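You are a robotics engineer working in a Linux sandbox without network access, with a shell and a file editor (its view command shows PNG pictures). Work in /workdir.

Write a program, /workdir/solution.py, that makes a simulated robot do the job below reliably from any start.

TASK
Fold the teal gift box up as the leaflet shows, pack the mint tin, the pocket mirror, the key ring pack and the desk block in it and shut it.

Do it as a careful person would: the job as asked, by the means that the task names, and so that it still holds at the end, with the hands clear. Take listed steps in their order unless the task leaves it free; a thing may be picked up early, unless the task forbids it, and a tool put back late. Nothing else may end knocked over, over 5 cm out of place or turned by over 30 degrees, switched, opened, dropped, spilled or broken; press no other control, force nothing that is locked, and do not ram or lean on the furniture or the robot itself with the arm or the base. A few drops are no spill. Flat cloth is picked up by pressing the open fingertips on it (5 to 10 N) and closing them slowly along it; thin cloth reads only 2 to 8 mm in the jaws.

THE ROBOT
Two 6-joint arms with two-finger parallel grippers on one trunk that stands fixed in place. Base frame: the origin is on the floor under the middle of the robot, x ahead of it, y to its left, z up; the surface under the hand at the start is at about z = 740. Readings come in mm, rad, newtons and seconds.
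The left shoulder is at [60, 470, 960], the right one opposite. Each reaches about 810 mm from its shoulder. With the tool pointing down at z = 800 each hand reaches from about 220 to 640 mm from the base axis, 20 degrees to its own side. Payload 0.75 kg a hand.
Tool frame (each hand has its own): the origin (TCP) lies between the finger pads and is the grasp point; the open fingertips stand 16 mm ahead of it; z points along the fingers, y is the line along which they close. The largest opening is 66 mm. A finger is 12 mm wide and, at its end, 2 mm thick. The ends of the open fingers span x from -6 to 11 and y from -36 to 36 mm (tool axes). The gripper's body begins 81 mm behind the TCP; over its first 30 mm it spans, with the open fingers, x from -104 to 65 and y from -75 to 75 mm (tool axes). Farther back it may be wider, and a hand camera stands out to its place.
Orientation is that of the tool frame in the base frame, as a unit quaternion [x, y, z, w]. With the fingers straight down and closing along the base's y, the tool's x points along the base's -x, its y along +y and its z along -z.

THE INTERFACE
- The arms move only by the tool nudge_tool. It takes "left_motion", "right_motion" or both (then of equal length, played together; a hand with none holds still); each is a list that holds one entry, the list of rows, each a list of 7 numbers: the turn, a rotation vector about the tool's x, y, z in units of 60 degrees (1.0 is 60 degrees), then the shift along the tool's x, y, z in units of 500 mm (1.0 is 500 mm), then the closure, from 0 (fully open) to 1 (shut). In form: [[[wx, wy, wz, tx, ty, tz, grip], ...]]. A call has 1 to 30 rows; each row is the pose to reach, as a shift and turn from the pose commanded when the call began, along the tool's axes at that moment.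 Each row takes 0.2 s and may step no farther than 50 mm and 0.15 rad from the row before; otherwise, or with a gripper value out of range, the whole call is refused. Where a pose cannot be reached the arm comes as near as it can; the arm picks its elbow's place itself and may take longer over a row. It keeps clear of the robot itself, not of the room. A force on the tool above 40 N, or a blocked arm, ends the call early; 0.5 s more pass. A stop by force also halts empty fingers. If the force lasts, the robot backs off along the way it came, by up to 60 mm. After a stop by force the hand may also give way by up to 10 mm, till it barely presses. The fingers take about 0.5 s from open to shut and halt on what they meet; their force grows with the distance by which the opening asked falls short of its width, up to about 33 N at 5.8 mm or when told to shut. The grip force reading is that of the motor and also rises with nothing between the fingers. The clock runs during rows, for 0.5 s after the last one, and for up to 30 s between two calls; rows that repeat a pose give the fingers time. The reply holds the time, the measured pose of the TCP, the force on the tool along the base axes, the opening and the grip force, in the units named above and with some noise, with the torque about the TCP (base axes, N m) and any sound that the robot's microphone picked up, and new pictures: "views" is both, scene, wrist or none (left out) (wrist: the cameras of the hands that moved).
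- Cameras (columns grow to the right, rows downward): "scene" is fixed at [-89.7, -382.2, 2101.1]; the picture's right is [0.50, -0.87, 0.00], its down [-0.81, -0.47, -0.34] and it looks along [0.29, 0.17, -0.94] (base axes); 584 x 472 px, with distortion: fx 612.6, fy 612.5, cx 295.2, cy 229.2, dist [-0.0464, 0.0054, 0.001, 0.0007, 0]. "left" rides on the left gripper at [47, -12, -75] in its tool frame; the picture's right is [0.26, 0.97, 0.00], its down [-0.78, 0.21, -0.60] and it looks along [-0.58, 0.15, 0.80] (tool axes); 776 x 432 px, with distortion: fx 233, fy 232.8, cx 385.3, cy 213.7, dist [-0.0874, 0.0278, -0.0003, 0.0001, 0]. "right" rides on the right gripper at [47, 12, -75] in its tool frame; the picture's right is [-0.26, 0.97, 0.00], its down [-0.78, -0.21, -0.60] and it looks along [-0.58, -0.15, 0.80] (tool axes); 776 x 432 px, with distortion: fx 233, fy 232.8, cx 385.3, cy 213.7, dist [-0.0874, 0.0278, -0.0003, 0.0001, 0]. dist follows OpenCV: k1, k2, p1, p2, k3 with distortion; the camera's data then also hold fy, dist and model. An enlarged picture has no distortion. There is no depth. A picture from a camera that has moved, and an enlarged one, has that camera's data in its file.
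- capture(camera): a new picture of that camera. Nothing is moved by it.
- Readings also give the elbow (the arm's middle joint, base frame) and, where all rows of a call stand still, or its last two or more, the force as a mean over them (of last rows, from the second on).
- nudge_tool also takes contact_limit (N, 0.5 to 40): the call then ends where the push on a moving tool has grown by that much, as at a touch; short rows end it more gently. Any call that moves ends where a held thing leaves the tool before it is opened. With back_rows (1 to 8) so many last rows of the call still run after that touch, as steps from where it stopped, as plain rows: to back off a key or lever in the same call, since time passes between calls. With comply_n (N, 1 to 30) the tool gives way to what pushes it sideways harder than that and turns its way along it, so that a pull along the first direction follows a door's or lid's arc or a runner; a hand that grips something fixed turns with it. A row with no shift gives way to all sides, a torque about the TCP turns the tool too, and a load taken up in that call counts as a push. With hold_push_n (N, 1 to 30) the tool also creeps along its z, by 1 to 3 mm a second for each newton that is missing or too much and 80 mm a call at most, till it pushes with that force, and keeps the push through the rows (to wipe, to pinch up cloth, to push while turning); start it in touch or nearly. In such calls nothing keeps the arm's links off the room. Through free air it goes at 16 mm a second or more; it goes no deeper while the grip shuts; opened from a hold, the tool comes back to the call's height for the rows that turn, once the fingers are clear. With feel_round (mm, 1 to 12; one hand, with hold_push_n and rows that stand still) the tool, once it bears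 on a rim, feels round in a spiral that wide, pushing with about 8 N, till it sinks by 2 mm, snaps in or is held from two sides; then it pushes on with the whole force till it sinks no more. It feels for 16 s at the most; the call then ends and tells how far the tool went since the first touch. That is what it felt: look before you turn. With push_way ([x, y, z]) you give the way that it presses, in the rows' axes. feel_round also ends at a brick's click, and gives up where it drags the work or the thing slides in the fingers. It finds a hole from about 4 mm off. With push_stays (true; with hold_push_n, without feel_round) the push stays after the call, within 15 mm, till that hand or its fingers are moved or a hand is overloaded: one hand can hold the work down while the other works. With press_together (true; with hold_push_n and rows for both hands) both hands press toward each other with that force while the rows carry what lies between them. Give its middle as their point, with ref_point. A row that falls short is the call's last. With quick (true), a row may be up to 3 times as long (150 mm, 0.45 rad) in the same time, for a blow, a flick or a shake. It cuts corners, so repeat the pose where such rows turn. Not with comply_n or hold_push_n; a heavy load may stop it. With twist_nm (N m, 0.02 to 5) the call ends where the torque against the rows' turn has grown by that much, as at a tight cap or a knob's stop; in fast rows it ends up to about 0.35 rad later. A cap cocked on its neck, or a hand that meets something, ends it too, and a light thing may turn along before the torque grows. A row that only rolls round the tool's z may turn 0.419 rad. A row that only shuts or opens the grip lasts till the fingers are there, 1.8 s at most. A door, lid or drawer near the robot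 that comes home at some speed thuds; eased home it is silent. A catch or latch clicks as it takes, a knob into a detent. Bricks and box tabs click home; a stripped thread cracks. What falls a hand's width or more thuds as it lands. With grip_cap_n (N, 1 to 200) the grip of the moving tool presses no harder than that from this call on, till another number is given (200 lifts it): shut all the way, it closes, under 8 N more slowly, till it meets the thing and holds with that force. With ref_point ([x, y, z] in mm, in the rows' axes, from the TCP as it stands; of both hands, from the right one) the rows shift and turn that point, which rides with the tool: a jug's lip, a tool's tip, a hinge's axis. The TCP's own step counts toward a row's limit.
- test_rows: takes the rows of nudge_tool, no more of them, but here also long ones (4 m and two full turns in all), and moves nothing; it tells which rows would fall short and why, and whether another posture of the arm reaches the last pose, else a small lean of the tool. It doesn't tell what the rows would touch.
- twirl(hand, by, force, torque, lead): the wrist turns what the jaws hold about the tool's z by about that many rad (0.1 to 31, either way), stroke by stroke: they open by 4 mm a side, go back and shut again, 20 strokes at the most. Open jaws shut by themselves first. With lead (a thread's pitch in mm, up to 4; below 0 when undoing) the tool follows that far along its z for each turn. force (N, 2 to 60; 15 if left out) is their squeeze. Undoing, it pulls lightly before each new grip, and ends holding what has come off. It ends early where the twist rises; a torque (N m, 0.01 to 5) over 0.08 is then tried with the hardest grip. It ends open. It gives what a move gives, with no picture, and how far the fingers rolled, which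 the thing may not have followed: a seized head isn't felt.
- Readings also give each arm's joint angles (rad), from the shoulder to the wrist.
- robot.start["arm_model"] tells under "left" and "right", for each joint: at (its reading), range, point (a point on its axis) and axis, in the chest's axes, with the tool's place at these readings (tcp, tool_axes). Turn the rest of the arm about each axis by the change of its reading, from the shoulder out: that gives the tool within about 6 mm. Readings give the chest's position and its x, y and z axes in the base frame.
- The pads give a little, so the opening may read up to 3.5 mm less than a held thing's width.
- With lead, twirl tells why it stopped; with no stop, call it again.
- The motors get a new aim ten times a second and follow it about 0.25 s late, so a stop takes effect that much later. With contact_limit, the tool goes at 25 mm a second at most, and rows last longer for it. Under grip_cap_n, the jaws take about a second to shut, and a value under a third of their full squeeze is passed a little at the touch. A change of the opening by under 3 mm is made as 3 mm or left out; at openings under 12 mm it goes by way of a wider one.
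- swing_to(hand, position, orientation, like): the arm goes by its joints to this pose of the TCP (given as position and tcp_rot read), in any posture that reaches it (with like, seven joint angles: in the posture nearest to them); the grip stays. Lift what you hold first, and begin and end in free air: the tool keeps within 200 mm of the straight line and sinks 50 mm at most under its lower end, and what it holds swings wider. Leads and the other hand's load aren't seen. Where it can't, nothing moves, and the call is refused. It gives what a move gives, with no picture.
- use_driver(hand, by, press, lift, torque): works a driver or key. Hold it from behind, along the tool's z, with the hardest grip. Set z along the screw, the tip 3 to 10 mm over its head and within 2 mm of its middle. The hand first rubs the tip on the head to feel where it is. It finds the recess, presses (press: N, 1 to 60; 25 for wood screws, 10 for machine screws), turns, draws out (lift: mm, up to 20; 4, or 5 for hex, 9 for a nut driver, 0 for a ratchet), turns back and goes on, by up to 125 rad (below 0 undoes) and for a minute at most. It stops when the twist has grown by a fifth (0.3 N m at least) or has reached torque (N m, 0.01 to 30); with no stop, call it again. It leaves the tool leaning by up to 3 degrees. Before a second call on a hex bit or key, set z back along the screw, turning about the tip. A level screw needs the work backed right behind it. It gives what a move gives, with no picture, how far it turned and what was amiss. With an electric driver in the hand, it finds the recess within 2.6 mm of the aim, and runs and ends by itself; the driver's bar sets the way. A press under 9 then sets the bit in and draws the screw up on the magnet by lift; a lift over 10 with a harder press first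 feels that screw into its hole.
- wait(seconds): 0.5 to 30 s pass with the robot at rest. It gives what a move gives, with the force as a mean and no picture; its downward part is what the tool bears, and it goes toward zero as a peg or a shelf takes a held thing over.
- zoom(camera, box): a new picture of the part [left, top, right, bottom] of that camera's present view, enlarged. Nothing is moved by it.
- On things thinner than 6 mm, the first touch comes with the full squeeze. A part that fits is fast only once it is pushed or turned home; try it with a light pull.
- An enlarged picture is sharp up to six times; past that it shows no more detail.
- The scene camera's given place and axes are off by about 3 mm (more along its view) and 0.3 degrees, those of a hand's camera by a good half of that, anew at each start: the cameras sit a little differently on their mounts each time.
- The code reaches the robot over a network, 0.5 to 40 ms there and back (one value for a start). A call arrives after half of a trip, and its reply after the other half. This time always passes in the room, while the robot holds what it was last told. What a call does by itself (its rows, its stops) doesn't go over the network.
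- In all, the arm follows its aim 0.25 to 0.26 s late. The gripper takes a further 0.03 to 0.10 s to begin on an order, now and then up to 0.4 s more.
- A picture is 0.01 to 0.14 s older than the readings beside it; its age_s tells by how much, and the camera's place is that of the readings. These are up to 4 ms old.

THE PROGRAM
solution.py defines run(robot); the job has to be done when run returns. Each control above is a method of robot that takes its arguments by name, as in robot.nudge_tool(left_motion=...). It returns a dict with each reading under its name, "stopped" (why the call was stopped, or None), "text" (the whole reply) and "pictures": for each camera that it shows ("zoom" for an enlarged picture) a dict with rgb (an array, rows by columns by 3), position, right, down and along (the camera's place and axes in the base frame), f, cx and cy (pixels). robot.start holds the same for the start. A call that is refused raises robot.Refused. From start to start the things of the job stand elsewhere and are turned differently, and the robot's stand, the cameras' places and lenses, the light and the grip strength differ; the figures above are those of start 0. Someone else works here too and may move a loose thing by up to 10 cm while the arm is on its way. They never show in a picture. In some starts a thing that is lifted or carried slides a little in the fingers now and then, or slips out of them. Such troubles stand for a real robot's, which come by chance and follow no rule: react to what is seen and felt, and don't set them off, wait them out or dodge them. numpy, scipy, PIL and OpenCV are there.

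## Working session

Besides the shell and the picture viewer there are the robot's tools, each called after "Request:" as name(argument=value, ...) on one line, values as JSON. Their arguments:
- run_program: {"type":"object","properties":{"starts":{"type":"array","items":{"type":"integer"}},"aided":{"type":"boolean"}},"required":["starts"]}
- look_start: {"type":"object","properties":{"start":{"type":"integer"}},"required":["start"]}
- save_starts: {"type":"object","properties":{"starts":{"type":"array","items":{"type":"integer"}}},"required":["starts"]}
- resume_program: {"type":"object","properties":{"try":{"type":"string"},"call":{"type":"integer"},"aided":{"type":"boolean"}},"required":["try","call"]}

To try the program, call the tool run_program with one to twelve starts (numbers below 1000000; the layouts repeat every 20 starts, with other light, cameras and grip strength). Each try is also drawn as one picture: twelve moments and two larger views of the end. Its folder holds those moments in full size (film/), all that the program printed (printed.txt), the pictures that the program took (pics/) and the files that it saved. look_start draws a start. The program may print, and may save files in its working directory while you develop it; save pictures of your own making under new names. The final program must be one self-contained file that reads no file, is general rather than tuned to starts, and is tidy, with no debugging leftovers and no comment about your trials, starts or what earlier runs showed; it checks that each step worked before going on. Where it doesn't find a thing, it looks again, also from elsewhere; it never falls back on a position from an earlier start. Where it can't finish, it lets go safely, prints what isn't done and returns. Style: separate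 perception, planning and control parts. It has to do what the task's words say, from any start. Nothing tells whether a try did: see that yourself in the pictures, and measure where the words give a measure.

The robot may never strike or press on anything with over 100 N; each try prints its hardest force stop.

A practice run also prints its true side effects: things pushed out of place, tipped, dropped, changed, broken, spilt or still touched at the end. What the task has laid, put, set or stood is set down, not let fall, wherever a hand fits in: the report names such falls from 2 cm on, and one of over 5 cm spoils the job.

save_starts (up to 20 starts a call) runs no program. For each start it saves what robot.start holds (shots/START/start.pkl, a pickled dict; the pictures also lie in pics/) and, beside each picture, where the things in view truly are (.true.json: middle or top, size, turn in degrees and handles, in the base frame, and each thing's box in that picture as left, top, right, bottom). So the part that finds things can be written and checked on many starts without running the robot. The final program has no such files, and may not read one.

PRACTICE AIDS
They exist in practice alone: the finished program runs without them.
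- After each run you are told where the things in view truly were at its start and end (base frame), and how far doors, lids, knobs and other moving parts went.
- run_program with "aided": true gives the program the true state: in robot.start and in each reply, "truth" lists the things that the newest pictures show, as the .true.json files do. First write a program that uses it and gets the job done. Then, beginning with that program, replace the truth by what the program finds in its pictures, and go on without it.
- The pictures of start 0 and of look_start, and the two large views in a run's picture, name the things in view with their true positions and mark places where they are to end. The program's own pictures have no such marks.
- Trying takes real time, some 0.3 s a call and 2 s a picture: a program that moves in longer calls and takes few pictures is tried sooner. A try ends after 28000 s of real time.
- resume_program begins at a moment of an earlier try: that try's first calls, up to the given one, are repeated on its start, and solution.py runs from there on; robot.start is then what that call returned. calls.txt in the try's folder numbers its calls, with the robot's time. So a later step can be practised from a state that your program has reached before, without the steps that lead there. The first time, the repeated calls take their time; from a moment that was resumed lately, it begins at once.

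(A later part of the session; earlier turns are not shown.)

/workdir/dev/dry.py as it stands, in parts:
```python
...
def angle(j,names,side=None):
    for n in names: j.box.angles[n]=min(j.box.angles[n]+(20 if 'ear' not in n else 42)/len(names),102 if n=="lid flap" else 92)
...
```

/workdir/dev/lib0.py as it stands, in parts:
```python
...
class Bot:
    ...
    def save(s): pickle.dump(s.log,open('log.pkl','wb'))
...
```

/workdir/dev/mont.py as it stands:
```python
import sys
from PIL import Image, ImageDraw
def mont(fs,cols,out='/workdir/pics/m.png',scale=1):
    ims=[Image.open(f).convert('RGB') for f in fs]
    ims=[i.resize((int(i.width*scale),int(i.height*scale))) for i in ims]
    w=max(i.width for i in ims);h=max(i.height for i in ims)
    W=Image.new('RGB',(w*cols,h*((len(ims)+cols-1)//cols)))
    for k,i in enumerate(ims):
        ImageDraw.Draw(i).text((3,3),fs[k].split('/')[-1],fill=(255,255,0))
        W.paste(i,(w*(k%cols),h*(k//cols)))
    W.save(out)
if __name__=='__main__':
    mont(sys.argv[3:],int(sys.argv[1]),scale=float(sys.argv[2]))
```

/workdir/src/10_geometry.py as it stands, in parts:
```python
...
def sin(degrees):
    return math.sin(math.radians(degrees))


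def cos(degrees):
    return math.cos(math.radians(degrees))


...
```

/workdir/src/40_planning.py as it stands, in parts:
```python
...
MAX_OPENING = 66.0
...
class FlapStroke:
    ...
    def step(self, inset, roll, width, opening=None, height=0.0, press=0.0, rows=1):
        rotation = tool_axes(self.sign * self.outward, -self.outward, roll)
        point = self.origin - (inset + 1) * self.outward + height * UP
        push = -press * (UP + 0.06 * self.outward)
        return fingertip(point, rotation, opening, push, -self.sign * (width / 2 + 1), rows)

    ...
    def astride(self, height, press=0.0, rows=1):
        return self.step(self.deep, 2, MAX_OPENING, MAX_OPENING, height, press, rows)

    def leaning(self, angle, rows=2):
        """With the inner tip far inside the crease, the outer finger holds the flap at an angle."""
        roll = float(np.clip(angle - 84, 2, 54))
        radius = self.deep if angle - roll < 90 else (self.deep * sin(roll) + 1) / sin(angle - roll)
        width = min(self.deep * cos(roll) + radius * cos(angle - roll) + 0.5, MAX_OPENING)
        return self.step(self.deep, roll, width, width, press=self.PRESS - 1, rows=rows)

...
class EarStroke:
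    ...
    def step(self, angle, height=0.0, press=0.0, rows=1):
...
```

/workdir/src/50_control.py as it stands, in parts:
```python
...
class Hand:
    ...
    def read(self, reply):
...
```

```bash
cd /workdir && cat dev/harness.py dev/s1.py dev/b.sh dev/o.sh
```

```text
# ---------------------------------------------------------------- dev harness
import glob, os, pickle, time, traceback
np.set_printoptions(precision=1, suppress=True, linewidth=170)
_LOG = open('out.txt', 'w')
def log(*a): print(*a, file=_LOG, flush=True)
class Proxy:
    def __init__(s, robot): s.r = robot; s.start = robot.start; s.n = 0; s.t = robot.start['time_s']; s.truth = robot.start.get('truth'); s.Refused = getattr(robot, 'Refused', Exception); s.npic = 0
    def __getattr__(s, name):
        def call(**k):
            r = getattr(s.r, name)(**k); s.n += 1; s.t = r.get('time_s', s.t); s.npic += len(r.get('pictures') or {})
            if r.get('pictures'): s.truth = r.get('truth')
            t = [l for l in r.get('text', '').splitlines() if not l.startswith(('left_', 'right_', 'time_s', 'chest')) and len(l) > 3 and 'joints allow' not in l and 'stops so far' not in l and 'picture' not in l and '.png' not in l]
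            if t and not r.get('pictures'): log('  TEXT', s.n, t)
            return r
        return call
def tname(t): return t['name'].replace('teal gift box', '').strip()
def truth_box(box, truth):
    T = {tname(t): t for t in truth or []}
    for n in PANELS:
        if n in T: box.angles[n] = T[n]['now']
    if '' in T and box.frame is None: box.frame = table_pose(*T['']['centre'][:2], T['']['yaw'])
    x0 = np.r_[box.frame[:2, 3], heading(box.frame[:3, 0])]
    def res(x):
        b = Box(table_pose(*x), box.angles); F = b.panel_frames(); r = list((x - x0) * .001)
        if '' in T: r += list(x[:2] - T['']['centre'][:2]) + [wrap(x[2] - T['']['yaw'])]
        for n, p in PANELS.items():
            if n in T and p.parent:
                c, o = b.crease(n); ax = F[p.parent][:3, :3] @ np.cross(p.outward, UP); d = np.array(T[n]['pivot']) - c
                d -= ax * (d @ ax) * (0 if n.endswith(('wall', 'top', 'flap')) or n == 'lid' else 1)
                if p.parent == 'base' or all(a in T or abs(box.angles[a]) < .5 for a in anc(n)): r += list(d[:2])
        return r
    box.frame = table_pose(*least_squares(res, x0, loss='soft_l1').x)
def anc(n):
    p = PANELS[n].parent
    return [] if p in (None, 'base') else [p] + anc(p)
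def show(box): return 'box %s %.1f ' % (box.frame[:2, 3], heading(box.frame[:3, 0]) % 360) + ' '.join('%s=%.0f' % (''.join(w[0] for w in k.split()), v) for k, v in box.angles.items() if abs(v) > .6)
def dev_scene(self, half=300):
    if 'DRY' in globals(): return
    pic = self.scene; c = self.box.point(0, 60, 30); u = lens(pic, apply(inv(campose(pic)), [c]))[0]; h, w = pic['rgb'].shape[:2]
    hw = min(half * pic['f'] / norm(c - pic['position']), w / 2); hh = hw * h / w
    x = min(max(u[0], hw), w - hw); y = min(max(u[1], hh), h - hh)
    self.rig.enlarged('scene', [x - hw, y - hh, x + hw, y + hh]); truth_box(self.box, self.rig.robot.truth)
def dev_look(self, side):
    if 'DRY' in globals(): return
    R = self.rig.robot; pic = self.rig.picture(side); tw = R.truth; truth_box(self.box, tw)
    h = self.hands[side]
    pickle.dump(dict(pic=pic, eye=h.tool @ inv(h.reading) @ campose(pic) @ h.mount, frame=self.box.frame, angles=self.box.angles, tool=h.tool, side=side), open('look_%04d.pkl' % R.n, 'wb'))
    log('t%.0f c%d' % (R.t, R.n), show(self.box))
def dev_angle(self, names, side='right'):
    if 'DRY' in globals(): return
    self.rig.picture(side); T = {tname(t): t for t in self.rig.robot.truth or []}
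    log('    c%d' % self.rig.robot.n, [T[n]['now'] if n in T else None for n in names], T.get('', {}).get('centre'), T.get('', {}).get('yaw'))
Job.look = dev_look; Job.dev_angle = dev_angle; Job.dev_scene = dev_scene
def dev_calibrate(self):
    B = self.box.frame; O = []; c = B[:3, 3]
    for h in ('right', 'left'):
        a = self.hands[h]; s = 1 if h == 'right' else -1
        self.park('left' if h == 'right' else 'right')
        yy = min(c[1], -60) if h == 'right' else max(c[1] + 110, -20)
        V = [(330, yy, 150, 0, 0, 0), (300, yy - s * 120, 130, 0, 0, s * 60), (400, yy - s * 40, 120, 30, s * 90, s * 90), (320, yy - s * 110, 220, 15, s * 180, s * 20), (390, yy + s * 10, 100, 25, s * 60, s * 10), (300, yy, 110, 25, s * 90, s * 50)]
        for i, (x, y, z, t, az, yaw) in enumerate(V):
            try: self.rig.travel(h, pose([x, y, TABLE + z], tool_axes(turn(UP, yaw) @ Y, -(turn(UP, az) @ X), t)), 66, height=0)
            except Stopped as e: log(e); continue
            if 'DRY' in globals(): continue
            pic = self.rig.picture(h); Mt = inv(a.reading) @ campose(pic); q = a.joints
            Xc, n, e = fit_flat(pic, inv(a.tool @ Mt) @ B)
            if n < 40: log('bad view', h, i); continue
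            O.append((h, q, Mt, Xc, np.linalg.cholesky(inv(fit_flat.info[3] + np.diag([.5**2] * 3 + [.002**2] * 3))).T))
            def res(x, raw=False):
                Bx = B @ twist(np.r_[x[24:26], 0, 0, 0, x[26]]); R = []
                for hh, q, Mt, Xc, Wt in O:
                    k = 0 if hh == 'right' else 12
                    E = inv(self.hands[hh].chain.forward(q + x[k:k + 6]) @ Mt @ twist(x[k + 6:k + 12])) @ Bx @ inv(Xc); c = np.array([0, 0, 100.])
                    e = np.r_[apply(E, c) - c, to_rotvec(E[:3, :3])]; R.append(e if raw else Wt @ e)
                return np.array(R) if raw else np.r_[np.ravel(R), x / sig]
            sig = np.r_[np.tile([.04] * 6 + [1.5] * 3 + [.004] * 3, 2), .3, .3, .002]
            if i in (0, len(V) - 1):
                x = least_squares(res, np.zeros(27), x_scale=sig).x
                for hh, k in (('right', 0), ('left', 12)): self.hands[hh].offsets = x[k:k + 6]; self.hands[hh].mount = twist(x[k + 6:k + 12])
    if O: log('cal', np.degrees(x[:6]), x[6:9], np.degrees(x[12:18]), x[18:21], res(x, True)[:, :3].std(0))
def ckpt(job, name):
    R = job.rig.robot
    if 'DRY' in globals(): return
    d = {k: v for k, v in vars(job).items() if k not in ('rig', 'hands', 'box', 'sight')}
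    H = {s: ({k: v for k, v in vars(h).items() if k != 'chain'}, vars(h.chain)) for s, h in job.hands.items()}
    pickle.dump(dict(job=d, hands=H, box=vars(job.box), t=R.t, n=R.n), open(f'ck_{name}.pkl', 'wb')); log('CKPT', name, 'call', R.n, 't', R.t, 'wall %.0f' % (time.time() - T0))
def load(job, d, R):
    vars(job).update(d['job']); job.rig = Rig.__new__(Rig); job.rig.robot = R; job.rig.hands = job.hands = {}
    for s, (v, c) in d['hands'].items():
        h = job.hands[s] = Hand.__new__(Hand); h.relief = np.zeros(6); h.squeeze = 0; vars(h).update(v); h.chain = Chain.__new__(Chain); vars(h.chain).update(c)
    job.box = Box(None); vars(job.box).update(d['box']); R.n = d['n']
def begin(robot):
    R = Proxy(robot)
    if robot.start['time_s'] == 0:
        job = Job(R); job.scene = robot.start['pictures']['scene']; job.box = Box(None); truth_box(job.box, R.truth); return job, None
    for f in ([DRY] if 'DRY' in globals() else sorted(glob.glob('/workdir/runs/*/ck_*.pkl'))[::-1]):
        d = pickle.load(open(f, 'rb'))
        if 'hands' in d and ('DRY' in globals() or abs(d['t'] - R.t) < 2.5 and all(np.allclose(d['hands'][s][0]['reading'][:3, 3], robot.start[s + '_position'], atol=.6) for s in ('left', 'right'))):
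            job = Job.__new__(Job); load(job, d, R); log('resumed', f); return job, os.path.basename(f)[3:-4]
    raise RuntimeError('no checkpoint')
def run(robot):
    global T0
    T0 = time.time(); job, done = begin(robot); names = [n for n, _ in STAGES]
    try:
        for n, f in STAGES[names.index(done) + 1 if done in names else 0:]:
            f(job)
            if n != 'cal': job.dev_scene(); log(show(job.box))
            ckpt(job, n)
    except Exception:
        log(traceback.format_exc()[-900:])
        if 'DRY' in globals(): raise
    log('end wall %.0f' % (time.time() - T0))
def st_ears(j):
    j.carry(370, -190, 180)
    for n in ('right front ear', 'left front ear', 'left back ear', 'right back ear'): j.fold_ear(n)
STAGES = [('cal', dev_calibrate), ('slide', lambda j: j.slide(min(j.box.frame[0, 3], 335), min(j.box.frame[1, 3], -190))),
          ('far', lambda j: j.fold_flap(['left side'], 88)),
          ('near', lambda j: (j.carry(386, -200, 174), j.fold_flap(['right side'], 88, along=-65))),
          ('sides', lambda j: (j.fold_flap(['right side'], 88, along=-65), j.fold_flap(['left side'], 88))),
          ('ears', st_ears),
          ('inner', lambda j: j.fold_flap(['wall top', 'inner wall'], 58, roll=34)),
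          ('raise', lambda j: (j.carry(330, -205, 180), j.raise_front(False))),
          ('front', lambda j: (j.carry(310, -145, 180), j.raise_front(True))),
          ]
#!/bin/bash
cd /workdir; cat src/*.py dev/vis1.py dev/harness.py "$@" > solution.py
#!/bin/bash
cd /workdir; n=$(ls runs | tail -1 | cut -c1-3); for d in runs/${n}_*; do echo $d; cut -c1-${1:-200} $d/out.txt; done; date +%T
```

```bash
cd /workdir; cat runs/038_start10/out.txt | cut -c1-220; cat dev/s2.py; cat dev/vis1.py dev/dry.py
```

```text
resumed /workdir/runs/033_start10/ck_near.pkl
t224 c117 box [ 393.6 -199.2] 173.0 rs=79 ls=79 rfe=-1 lfe=-1 lbe=-1
  over right side from 79.4 to 153.30708661417322 w 22.9596009645151 21.6 22.8 0.0 F [-5.8 -5.  23.7] [-0.5 -0.3  1.2]
    c123 [150.2] [395.0, -198.0, 741.0] 173.0
  TEXT 124 ['stopped in row 5 (right hand): the force on the tool passed its limit at 43 N (the readings are from after the stop); the commanded pose is now the measured one']
  stopped stopped in row 5 (right hand): the force on the tool passed its limit at 43 N (the readings are from after the stop); the commanded pose is now the measured one
t252 c129 box [ 348.6 -189.9] 175.9 bw=-1 rs=88 ls=79 rfe=-22 lfe=-1 rbe=-22 lbe=-1
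t255 c131 box [ 506.2 -265.9] 177.5 bw=-1 rs=88 ls=79 rfe=-22 lfe=-1 rbe=-22 lbe=-1
  over left side from 79.0 to 153.30708661417322 w 22.9596009645151 19.8 19.5 0.2 F [-3.7 -2.6 27.1] [ 0.4  0.1 -0.4]
    c137 [78.9] [678.0, -342.0, 749.0] 175.0
  TEXT 138 ['stopped in row 3 (right hand): the force on the tool passed its limit at 47 N (the readings are from after the stop); the commanded pose is now the measured one']
  stopped stopped in row 3 (right hand): the force on the tool passed its limit at 47 N (the readings are from after the stop); the commanded pose is now the measured one
t285 c143 box [ 587.4 -442.7] 143.4 wt=1 iw=1 rs=32 ls=79 rfe=-3 rbe=-3 lbe=-1
  TEXT 147 ['stopped in row 7 (right hand): the held thing left the tool; the commanded pose is now the measured one']
  over left side from 78.8 to 153.30708661417322 w 22.9596009645151 22.5 21.9 0.0 F [ 0.2 -1.4 18.6] [-3.6  1.4  0.7]
    c150 [155.4] [588.0, -443.0, 741.0] 143.0
Traceback (most recent call last):
  File "solution.py", line 1168, in run
    f(job)
    ~^^^^^
  File "solution.py", line 1181, in <lambda>
    ('sides', lambda j: (j.fold_flap(['right side'], 88, along=-65), j.fold_flap(['left side'], 88))),
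                                                                     ~~~~~~~~~~~^^^^^^^^^^^^^^^^^^^
  File "solution.py", line 911, in fold_flap
    sign = self.choose('right', (1, -1), lambda sign: [
  File "solution.py", line 817, in choose
    raise Stopped(f'the {side} hand cannot reach its work')
<run_path>.Stopped: the right hand cannot reach its work

end wall 195
import re
def st_probe(j):
    h = j.hands['right']; R = j.rig.robot.r
    def ok(T):
        t = R.test_rows(right_motion=[[Rig.encode(inv(h.command) @ T, 60)]])['text']
        return 'body' not in t, t
    for sign in (1, -1):
      for yaw in (0, 8):
        out = []
        for dz in (10, 0, -10, -20, -30):
            lo, hi = 190, 300
            for _ in range(7):
                m = (lo + hi) / 2
                T = pose([m, -200, 759 + dz], tool_axes(sign * (turn(UP, -yaw) @ X), X, -2.5))
                if ok(T)[0]: hi = m
                else: lo = m
            out.append((dz, round(hi)))
        log(sign, yaw, out)
    log(ok(T)[1][:600])
    j.box.frame = table_pose(381, -200, 176)
    for sign in (1, -1):
        st = FlapStroke(j.box, ['right side'], 0, sign); s = st.take_edge()[1]
        q = h.posture(s.tool); h.aim = q; h.lead = np.zeros(6); c = h.aim_at(q, s.wrench)[0]
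        log(sign, s.tool[:3, 3], c[:3, 3], np.degrees(to_rotvec(c[:3, :3] @ s.tool[:3, :3].T)), np.degrees(h.offsets))
    raise Stopped('done')
STAGES = [('far', None), ('try', st_probe)]
def tf(T,P): return apply(T,P)
def twist2(v,c): return pose(v[:3]+c-from_rotvec(v[3:])@c,from_rotvec(v[3:]))
Rot=Rotation
TH=3.0
HALF=[(0,-205.6),(36,-205.6),(37.5,-208.5),(69,-208.5),(70.4,-205.6),(90.7,-205.6),(93.8,-158),(93.8,-151.6),(97.8,-151.6),(97.8,-101),None,(99.2,-157.2),(134,-157.2),(144,-136.8),(144,-98),(146.2,-98),(146.2,99.6),(144,99.6),(144,136.8),(134,156.4),(99.2,156.4),None,(92.6,159.2),(105,165),(118,178),(134,204.8),(134,322.8),(93,338.4),(92.6,346),(87,346),(75.6,388),(0,388)]
SLOT=[(34.8,-96.8),(34.8,-92),(71.6,-92),(71.6,-96.8),(34.8,-96.8)]
def outline(step=5):
    P=[];N=[];I=[]
    k=0
    for line in (HALF,SLOT):
        for a,b in zip(line,line[1:]):
            k+=1
            if a is None or b is None: continue
            a,b=np.array(a,float),np.array(b,float);L=np.linalg.norm(b-a)
            if L<8: continue
            n=max(1,int(L/step));d=(b-a)/L
            for t in (np.arange(n)+.5)/n:
                for s in (1,-1):
                    p=a+(b-a)*t;P.append([p[0]*s,p[1],0]);N.append([d[1]*s,-d[0],0]);I.append(k*s)
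    return np.array(P),np.array(N),np.array(I)
def campose(pic): return pose(pic['position'],Rot.from_matrix(np.stack([pic['right'],pic['down'],pic['along']],1)).as_matrix())
def lens(pic,Q):
    z=np.maximum(Q[:,2],1e-3);x=Q[:,0]/z;y=Q[:,1]/z
    if 'dist' in pic:
        k1,k2,p1,p2,k3=pic['dist'];r2=np.minimum(x*x+y*y,6);k=1+k1*r2+k2*r2*r2+k3*r2**3
        x,y=x*k+2*p1*x*y+p2*(r2+2*x*x),y*k+p1*(r2+2*y*y)+2*p2*x*y
    return np.stack([pic['cx']+pic['f']*x,pic['cy']+pic.get('fy',pic['f'])*y],-1)
def fit_flat(pic,X,radii=(40,30,20,12,8,5,4,3,3),draw=None):
    # X: box -> camera
    rgb=cv2.GaussianBlur(pic['rgb'].astype(np.float32),(0,0),0.7)
    r,g,bl=rgb[...,0],rgb[...,1],rgb[...,2]
    teal=(g-r)/(g+r+20)
    img=np.dstack([teal,r,g-r])
    P0,N,I=outline();h,w=r.shape
    for rad in radii:
        eye=inv(X)[:3,3]
        P=P0.copy();P[:,2]=np.where(((eye-P0)*N).sum(1)>0,0,TH)
        Q=tf(X,P);u=lens(pic,Q);D=np.cross([0,0,1],N)
        t=lens(pic,tf(X,P+D*.5))-u;n=np.stack([t[:,1],-t[:,0]],1);n/=np.linalg.norm(n,axis=1)[:,None]+1e-9
        n*=np.sign(((lens(pic,tf(X,P+N*.5))-u)*n).sum(1))[:,None]
        s=np.arange(-rad-3,rad+3.01,.5)
        S=(u[:,None]+n[:,None]*s[None,:,None]).astype(np.float32)
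        V=cv2.remap(img,S,None,cv2.INTER_LINEAR,borderValue=(0,0,0))
        tin=V[:,:-12,0];tout=V[:,12:,0];rout=V[:,12:,1]
        G=(V[:,7:-5,1]-V[:,5:-7,1])
        ok=(tin>.13)&(tout<.03)&(rout>60)
        sc=np.where(ok,G,0);k=np.clip(sc.argmax(1),1,sc.shape[1]-2);a=np.arange(len(k))
        g0,g1,g2=G[a,k-1],G[a,k],G[a,k+1]
        d=s[6:-6][k]+.5*np.clip((g0-g2)/(2*(g0-2*g1+g2)-1e-6),-1,1)
        good=(sc[a,k]>6)&(Q[:,2]>20)&(u[:,0]>2)&(u[:,0]<w-3)&(u[:,1]>2)&(u[:,1]<h-3)
        if good.sum()<12: return X,0,9
        c=np.array([0,0,100.])
        J=np.stack([((lens(pic,tf(twist2(np.eye(6)[j]*e,c),Q))-u)*n).sum(1)/e for j,e in enumerate([.1]*3+[1e-3]*3)],1)[good];d=d[good]
        x=np.zeros(6);L=np.diag([1/10**2]*3+[1/.1**2]*3)*rad
        for _ in range(6):
            wt=1/(1+((d-J@x)/(rad*.2))**2)**2
            x=np.linalg.solve(J.T@(J*wt[:,None])+L,J.T@(wt*d))
        X=twist2(x,c)@X
    res=d-J@x
    if draw is not None:
        im=pic['rgb'].copy()
        for p in lens(pic,tf(X,P))[Q[:,2]>20]: cv2.circle(im,tuple(map(int,np.clip(p,-1e4,1e4))),1,(255,0,0),-1)
        for p in u[good]: cv2.circle(im,tuple(map(int,p)),1,(255,255,0),-1)
        draw.append(im)
    fit_flat.info=(I[good],res,Q[good,2]/pic['f'],np.linalg.inv(J.T@(J*wt[:,None])/.4**2+L))
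    return X,good.sum(),np.median(np.abs(res))
# kinematic dry run of solution.py.  usage: dry.py START | runs/NNN/ck_x.pkl
import sys,pickle,os,numpy as np
from scipy.spatial.transform import Rotation as Rot
arg=sys.argv[1];ck=None if arg.isdigit() else os.path.abspath(arg);os.makedirs('/tmp/dry',exist_ok=True);os.chdir('/tmp/dry')
g={'DRY':ck};exec(open('/workdir/solution.py').read(),g)
if ck: start={'time_s':1}
else:
    import json
    start=pickle.load(open(f'/workdir/shots/{arg}/start.pkl','rb'));start['truth']=json.load(open(f'/workdir/shots/{arg}/pics/000_scene.true.json'))['things']
class R:
    def __getattr__(s,n): return lambda **k:{'stopped':None,'text':'','pictures':{'zoom':None,'left':None,'right':None,'scene':None}}
r=R();r.start=start
def note(s,r):
    for h in s.hands.values(): h.joints=h.aim;h.reading=h.chain.forward(h.aim);h.width=h.opening
    return r
g['Rig'].note=note
def look(j,side):
    for n,v in g.get('DRYFOLD',lambda j:{})(j).items(): j.box.angles[n]=v
def angle(j,names,side=None):
    for n in names: j.box.angles[n]=min(j.box.angles[n]+(20 if 'ear' not in n else 42)/len(names),102 if n=="lid flap" else 92)
g['Job'].look=look;g['Job'].dev_angle=angle
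g['run'](r);print(open('out.txt').read()[-300:]);print('dry ok')
```

```bash
cd /workdir && ls start0 start0/pics pics | head -80; ls runs/038_start10 runs/038_start10/*/ | head -80
```

```text
pics:
m.png
m0.png
m1.png

start0:
pics

start0/pics:
000_left.json
000_left.png
000_right.json
000_right.png
000_scene.json
000_scene.png
runs/038_start10:
calls.txt
film
film.png
look_0117.pkl
look_0129.pkl
look_0131.pkl
look_0143.pkl
out.txt
pics
printed.txt
solution.py

runs/038_start10/film/:
00_222s.png
01_235s.png
02_235s.png
03_248s.png
04_265s.png
05_265s.png
06_279s.png
07_279s.png
08_295s.png
09_312s.png
10_312s.png
11_312s.png

runs/038_start10/pics/:
149_zoom.json
149_zoom.png
151_right.json
151_right.png
158_right.json
158_right.png
165_right.json
165_right.png
167_right.json
167_right.png
174_right.json
174_right.png
181_right.json
181_right.png
189_right.json
189_right.png
```

View /workdir/start0/pics/000_scene.png

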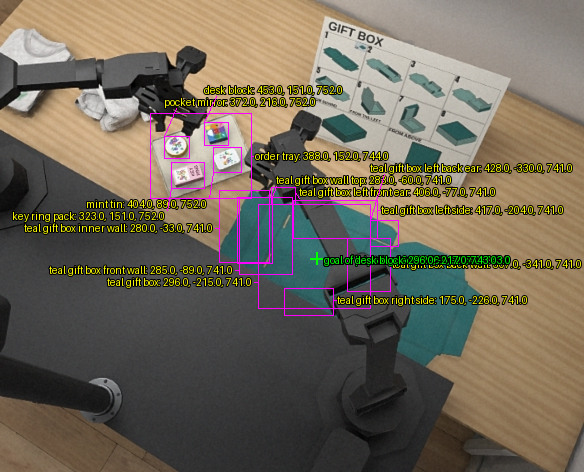

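View /workdir/runs/038_start10/film.png

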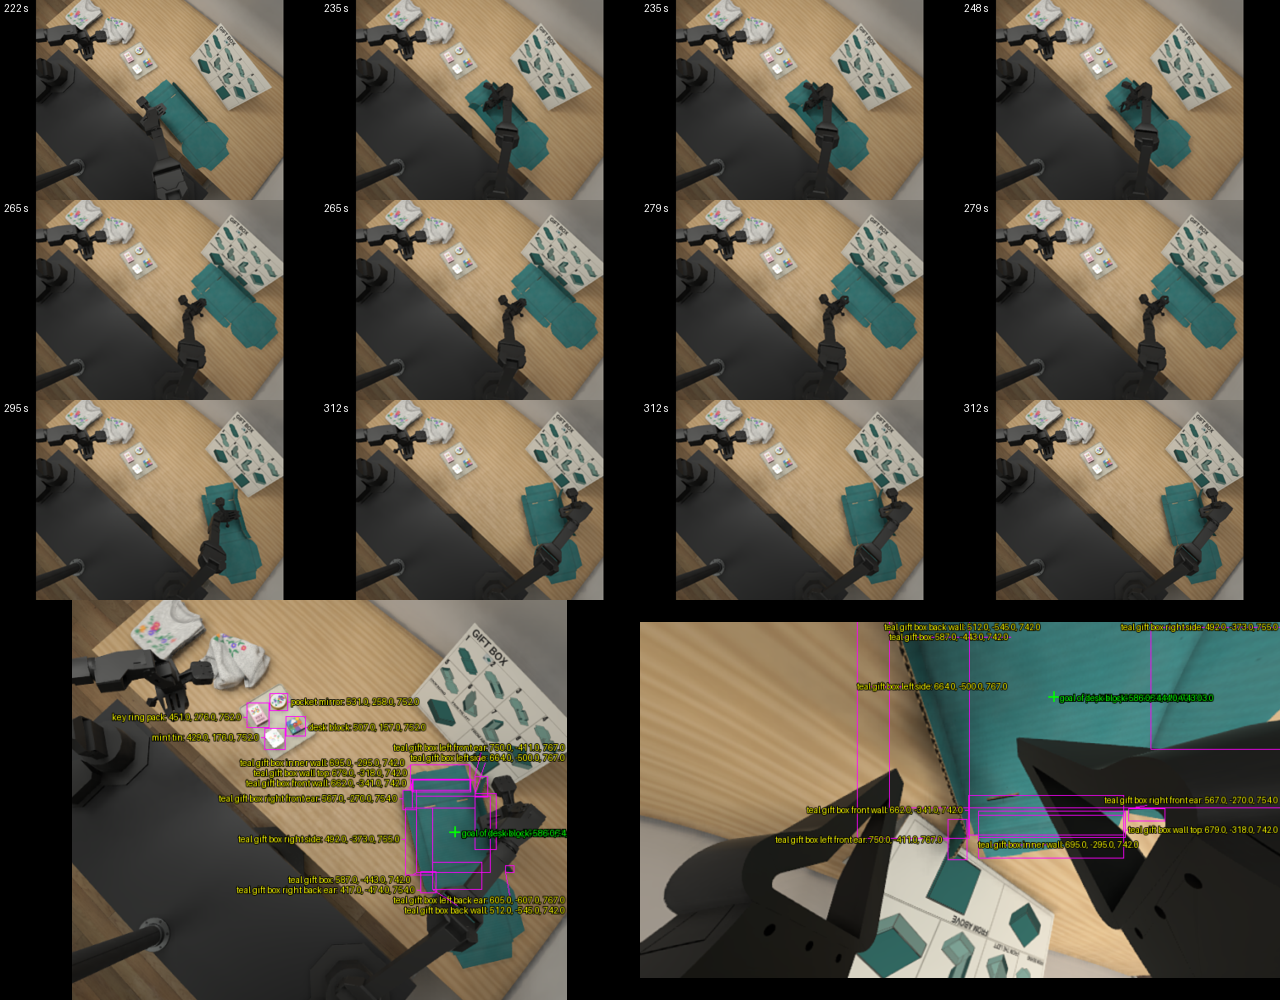

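```bash
cd /workdir && cat runs/038_start10/calls.txt | tail -40 | cut -c1-150; python3 dev/mont.py 2 0.8 runs/038_start10/pics/{151,158,165,167}_right.png
```

```text
112 221.1 s nudge_tool
113 222.2 s nudge_tool
114 222.2 s capture
115 222.5 s zoom
116 223.6 s nudge_tool
117 223.7 s capture
118 224.8 s nudge_tool
119 225.6 s nudge_tool
120 232.2 s nudge_tool
121 235.1 s nudge_tool
122 243.6 s wait
123 243.6 s capture
124 246.2 s nudge_tool
125 247.7 s nudge_tool
126 248.8 s nudge_tool
127 249.6 s swing_to
128 252.1 s nudge_tool
129 252.2 s capture
130 254.7 s nudge_tool
131 254.7 s capture
132 257.5 s nudge_tool
133 258.2 s nudge_tool
134 264.8 s nudge_tool
135 267.2 s nudge_tool
136 275.8 s wait
137 275.8 s capture
138 277.3 s nudge_tool
139 278.8 s nudge_tool
140 279.9 s nudge_tool
141 280.6 s swing_to
142 285.0 s nudge_tool
143 285.0 s capture
144 287.8 s nudge_tool
145 288.5 s nudge_tool
146 295.1 s nudge_tool
147 297.7 s nudge_tool
148 298.9 s nudge_tool
149 307.4 s wait
150 307.5 s capture
151 311.8 s nudge_tool
```

View /workdir/pics/m.png

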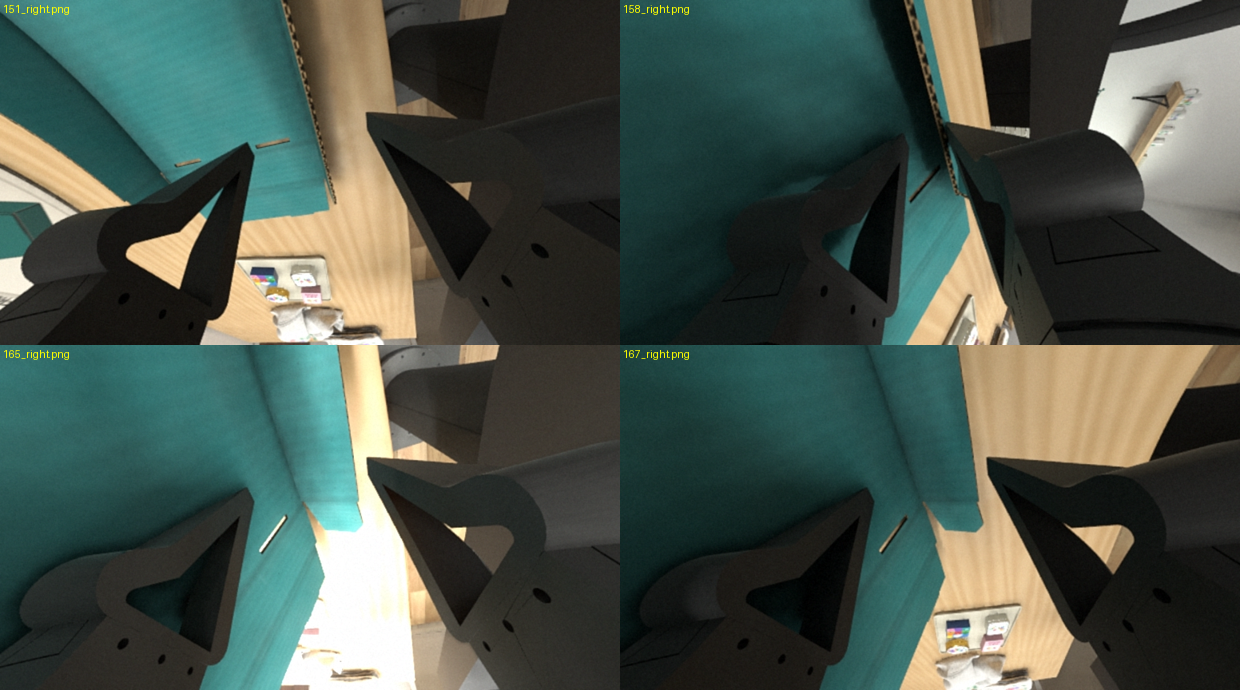

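```bash
cd /workdir && python3 -c "
from PIL import Image
fs=['01_235s','03_248s','04_265s','08_295s']
ims=[Image.open(f'runs/038_start10/film/{f}.png').convert('RGB') for f in fs];print(ims[0].size)
W=Image.new('RGB',(1280,1040))
bx=[(230,140,430,303),(230,140,430,303),(350,120,550,283),(370,200,570,363)]
for i,(im,b) in enumerate(zip(ims,bx)):
    s=im.size[0]/584
    W.paste(im.crop([int(v*s) for v in b]).resize((640,520),Image.BICUBIC),((i%2)*640,(i//2)*520))
W.save('pics/m.png')"
```

```text
(640, 400)
```

View /workdir/pics/m.png

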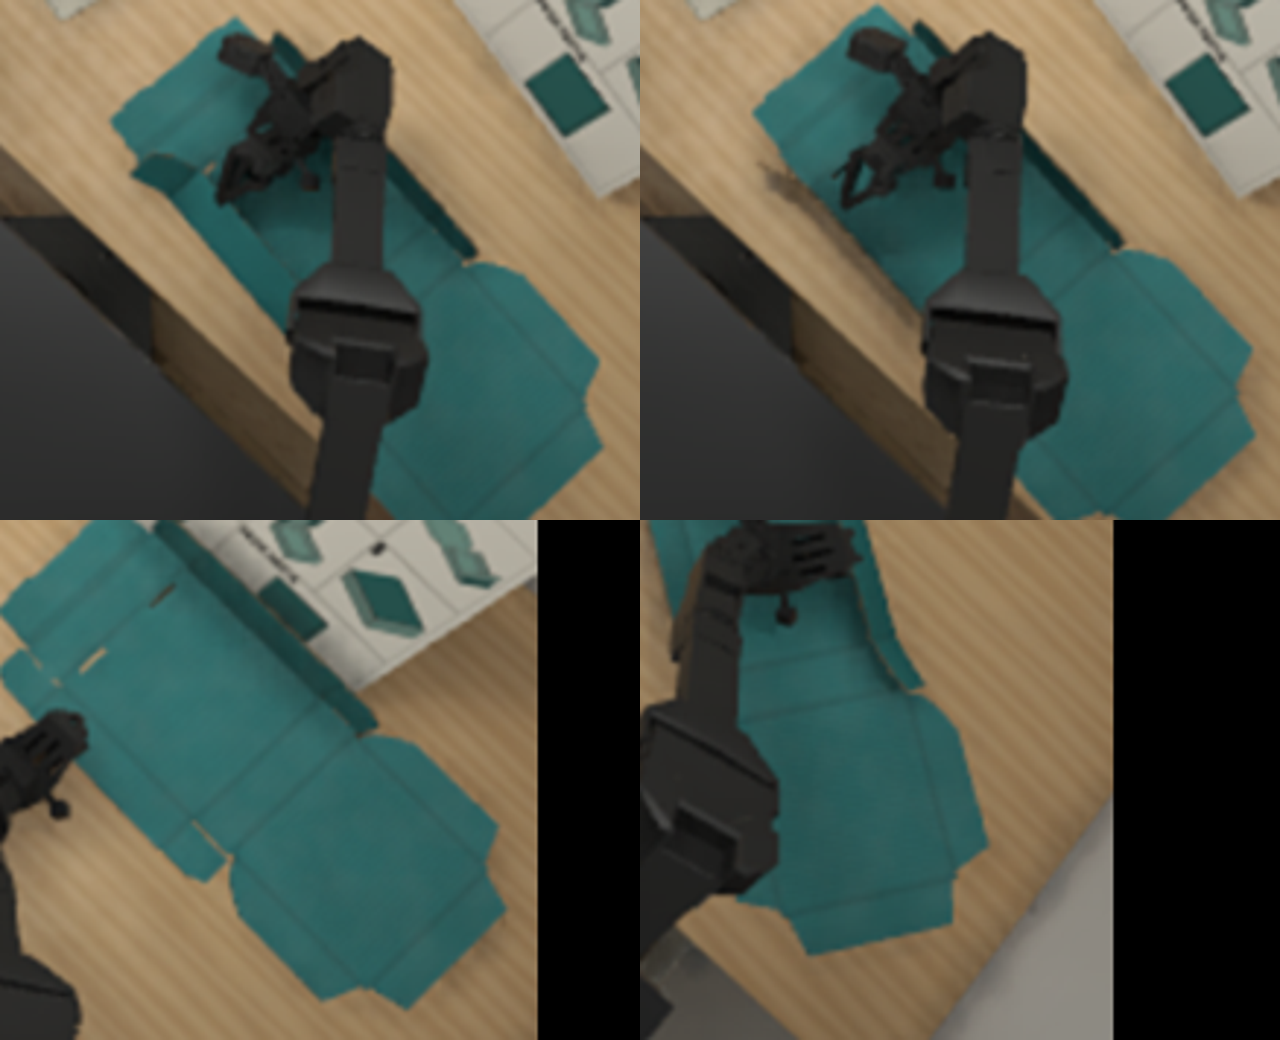

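```bash
cd /workdir && cat runs/037_start10/out.txt | cut -c1-170 | head -20; diff <(sed -n '/def astride/,/class Carry/p' runs/037_start10/solution.py) <(sed -n '/def astride/,/class Carry/p' src/40_planning.py)
```

```text
resumed /workdir/runs/033_start10/ck_near.pkl
t224 c117 box [ 393.6 -199.2] 173.0 rs=79 ls=79 rfe=-1 lfe=-1 lbe=-1
  TEXT 120 ['stopped in row 26 (right hand): the held thing left the tool; the commanded pose is now the measured one']
  stopped stopped in row 26 (right hand): the held thing left the tool; the commanded pose is now the measured one
t238 c125 box [ 418.2 -203.1] 169.1 rs=83 ls=79 rfe=-7 lfe=-1 rbe=-7 lbe=-1
  TEXT 128 ['stopped in row 26 (right hand): the held thing left the tool; the commanded pose is now the measured one']
  stopped stopped in row 26 (right hand): the held thing left the tool; the commanded pose is now the measured one
t252 c133 box [ 445.  -210.1] 164.7 rs=84 ls=79 rfe=-8 lfe=-1 rbe=-8 lbe=-1
  over right side from 83.6 to 153.30708661417322 w 21.690768420380262 22.2 21.9 2.8 F [-4.4 -2.6 20.5] [-5.1  1.6  2.1]
    c138 [145.8] [444.0, -210.0, 741.0] 165.0
  TEXT 139 ['stopped in row 1 (right hand): the held thing left the tool; the commanded pose is now the measured one']
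  stopped stopped in row 1 (right hand): the held thing left the tool; the commanded pose is now the measured one
t276 c144 box [ 465.4 -215.8] 161.4 rs=86 ls=79 rfe=-11 lfe=-1 rbe=-11 lbe=-1
  stopped the right hand cannot reach [ 439. -138.  766.]
t283 c151 box [ 465.4 -215.8] 161.4 rs=86 ls=79 rfe=-11 lfe=-1 rbe=-11 lbe=-1
  stopped the right hand cannot reach [ 439. -138.  766.]
t289 c158 box [ 465.4 -215.8] 161.4 rs=86 ls=79 rfe=-11 lfe=-1 rbe=-11 lbe=-1
  stopped the right hand cannot reach [ 439. -138.  766.]
t295 c165 box [ 465.4 -215.8] 161.4 rs=86 ls=79 rfe=-11 lfe=-1 rbe=-11 lbe=-1
  stopped the right hand cannot reach [ 439. -138.  766.]
6,7c6,7
<         roll = float(np.clip(angle - 88, 2, 46))
<         radius = self.deep + 4 if angle - roll < 90 else (self.deep * sin(roll) + 1) / sin(angle - roll)
---
>         roll = float(np.clip(angle - 84, 2, 54))
>         radius = self.deep if angle - roll < 90 else (self.deep * sin(roll) + 1) / sin(angle - roll)
9c9
<         return self.step(self.deep, roll, width, width, press=self.PRESS - 6, rows=rows)
---
>         return self.step(self.deep, roll, width, width, press=self.PRESS - 1, rows=rows)
12,13c12,14
<         return ([self.astride(5), self.astride(0, self.PRESS - 6, rows=4)]
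<                 + [self.leaning(part) for part in np.linspace(self.angle, angle, 10)])
---
>         return ([self.astride(5), self.astride(0, self.PRESS - 1, rows=4)]
>                 + [self.leaning(part, 2 if part < 125 else 4)
>                    for part in np.linspace(self.angle, angle, 11)])
16c17,18
<         return ([self.leaning(part, 1) for part in np.linspace(angle, 85, 7)]
---
>         steps = [self.leaning(part, 1) for part in np.linspace(angle, 85, 7)]
>         return ([step._replace(opening=min(step.opening + 8, MAX_OPENING)) for step in steps]
```

```bash
cd /workdir && python3 - <<'E'
import re
p='src/40_planning.py';s=open(p).read()
a=s.index('    def leaning(');b=s.index('class Carry')
s=s[:a]+'''    def leaning(self, angle, press, rows):
        """With the inner tip far inside the crease, the outer finger holds the flap at an angle."""
        roll = float(np.clip(angle - 84, 2, 44))
        radius = self.deep if angle - roll < 90 else (self.deep * sin(roll) + 1) / sin(angle - roll)
        width = min(self.deep * cos(roll) + radius * cos(angle - roll) + 0.5, MAX_OPENING)
        return self.step(self.deep, roll, width, width, press=press, rows=rows)

    def fold_over(self, angle):
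        return ([self.astride(5), self.astride(0, self.PRESS, rows=4)]
                + [self.leaning(part, self.PRESS, 2 if part < 125 else 4)
                   for part in np.linspace(self.angle, angle, 11)])

    def come_back(self, angle):
        steps = [self.leaning(part, np.interp(part, [95, angle], [14, 28]), 2)
                 for part in np.linspace(angle, 85, 8)]
        return ([step._replace(opening=min(step.opening + 8, MAX_OPENING)) for step in steps]
                + [self.astride(0, 10, rows=2), self.astride(5, rows=2), self.astride(75)])


'''+s[b:]
open(p,'w').write(s)
E
dev/b.sh dev/s1.py; python3 dev/dry.py runs/033_start10/ck_near.pkl | tail -3
```

```text
end wall 3

dry ok
```

Request:
resume_program(try="033_start10", call=115, aided=true)

```text
start 10: the program ran to its end; ended at 652 s after 230 calls; force stops 0; side effects: gift box is still touched; gift box front is still touched; gift box inner is still touched; picture: runs/039_start10/film.png
truly, at the start (base frame, mm): teal gift box middle [406.0, -191.0, 741.0], turned 162.0 degrees; mint tin middle [429.0, 176.0, 752.0], turned -10.0 degrees; teal gift box inside top [405.0, -192.0, 743.0], turned 162.0 degrees; pocket mirror middle [531.0, 258.0, 752.0], turned 7.0 degrees; key ring pack middle [451.0, 276.0, 752.0], turned -16.0 degrees; desk block middle [507.0, 157.0, 752.0], turned -17.0 degrees; teal gift box right side middle [290.0, -153.0, 741.0], turned to 0.0 degrees (shut 90.0, open 0.0); teal gift box right front ear middle [329.0, -32.0, 741.0], turned to -0.0 degrees (shut 90.0, open 0.0); teal gift box front wall middle [445.0, -70.0, 741.0], turned to -0.0 degrees (shut 90.0, open 0.0); teal gift box wall top middle [454.0, -43.0,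 741.0], turned to -0.0 degrees (shut 90.0, open 0.0); order tray middle [480.0, 217.0, 744.0], turned -13.0 degrees; teal gift box inner wall middle [462.0, -17.0, 741.0], turned to 0.0 degrees (shut 90.0, open 0.0); teal gift box right back ear middle [251.0, -273.0, 741.0], turned to 0.0 degrees (shut 90.0, open 0.0); teal gift box back wall middle [366.0, -311.0, 741.0], turned to -0.0 degrees (shut 90.0, open 0.0); white printed t-shirt middle [536.0, 465.0, 764.0], its own corners (two of the hem, then the upper outer ends) [[529.0, 495.0, 741.0], [517.0, 473.0, 741.0], [560.0, 416.0, 741.0], [456.0, 481.0, 747.0]], the middle of its top edge [597.0, 466.0, 750.0], 23% lying open; teal gift box left side middle [521.0, -228.0, 741.0], turned to 0.0 degrees (shut 90.0, open 0.0)
truly, at the end (base frame, mm): teal gift box middle [311.0, -144.0, 742.0], turned -179.0 degrees; mint tin middle [429.0, 176.0, 752.0], turned -10.0 degrees; teal gift box inside top [311.0, -146.0, 743.0], turned -179.0 degrees; pocket mirror middle [531.0, 258.0, 752.0], turned 7.0 degrees; key ring pack middle [451.0, 276.0, 752.0], turned -16.0 degrees; desk block middle [507.0, 157.0, 752.0], turned -17.0 degrees; teal gift box inner wall middle [310.0, -56.0, 774.0], turned to 123.0 degrees (shut 90.0, open 0.0); teal gift box front wall middle [310.0, -43.0, 767.0], turned to 90.2 degrees (shut 90.0, open 0.0); teal gift box wall top middle [310.0, -45.0, 794.0], turned to 35.0 degrees (shut 90.0, open 0.0); teal gift box right front ear middle [241.0, -47.0, 768.0], turned to 89.7 degrees (shut 90.0, open 0.0); teal gift box left front ear middle [379.0, -45.0, 768.0], turned to 89.7 degrees (shut 90.0, open 0.0); teal gift box back wall middle [313.0, -271.0, 741.0], turned to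 0.0 degrees (shut 90.0, open 0.0); teal gift box right back ear middle [242.0, -251.0, 768.0], turned to 74.9 degrees (shut 90.0, open 0.0); teal gift box left back ear middle [384.0, -250.0, 768.0], turned to 72.8 degrees (shut 90.0, open 0.0); teal gift box right side middle [213.0, -146.0, 767.0], turned to 87.0 degrees (shut 90.0, open 0.0); teal gift box left side middle [409.0, -143.0, 767.0], turned to 87.0 degrees (shut 90.0, open 0.0)
truly, parts that move: teal gift box right side turns from 90 (shut) to 0 (open) degrees: 0 at the start, 0 to 153.8 on the way, 87 at the end; teal gift box right front ear turns from 90 (shut) to 0 (open) degrees: -0 at the start, -58.2 to 139.3 on the way, 89.7 at the end; teal gift box front wall turns from 90 (shut) to 0 (open) degrees: -0 at the start, -0.1 to 92 on the way, 90.2 at the end; teal gift box wall top turns from 90 (shut) to 0 (open) degrees: -0 at the start, -0.2 to 35.4 on the way, 35 at the end; teal gift box inner wall turns from 90 (shut) to 0 (open) degrees: 0 at the start, 0 to 123 on the way, 123 at the end; teal gift box right back ear turns from 90 (shut) to 0 (open) degrees: 0 at the start, -58.1 to 133 on the way, 74.9 at the end; teal gift box back wall turns from 90 (shut) to 0 (open) degrees: -0 at the start, -0.1 to 0.1 on the way, 0 at the end; teal gift box left side turns from 90 (shut) to 0 (open) degrees: 0 at the start, 0 to 154.5 on the way, 87 at the end
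```

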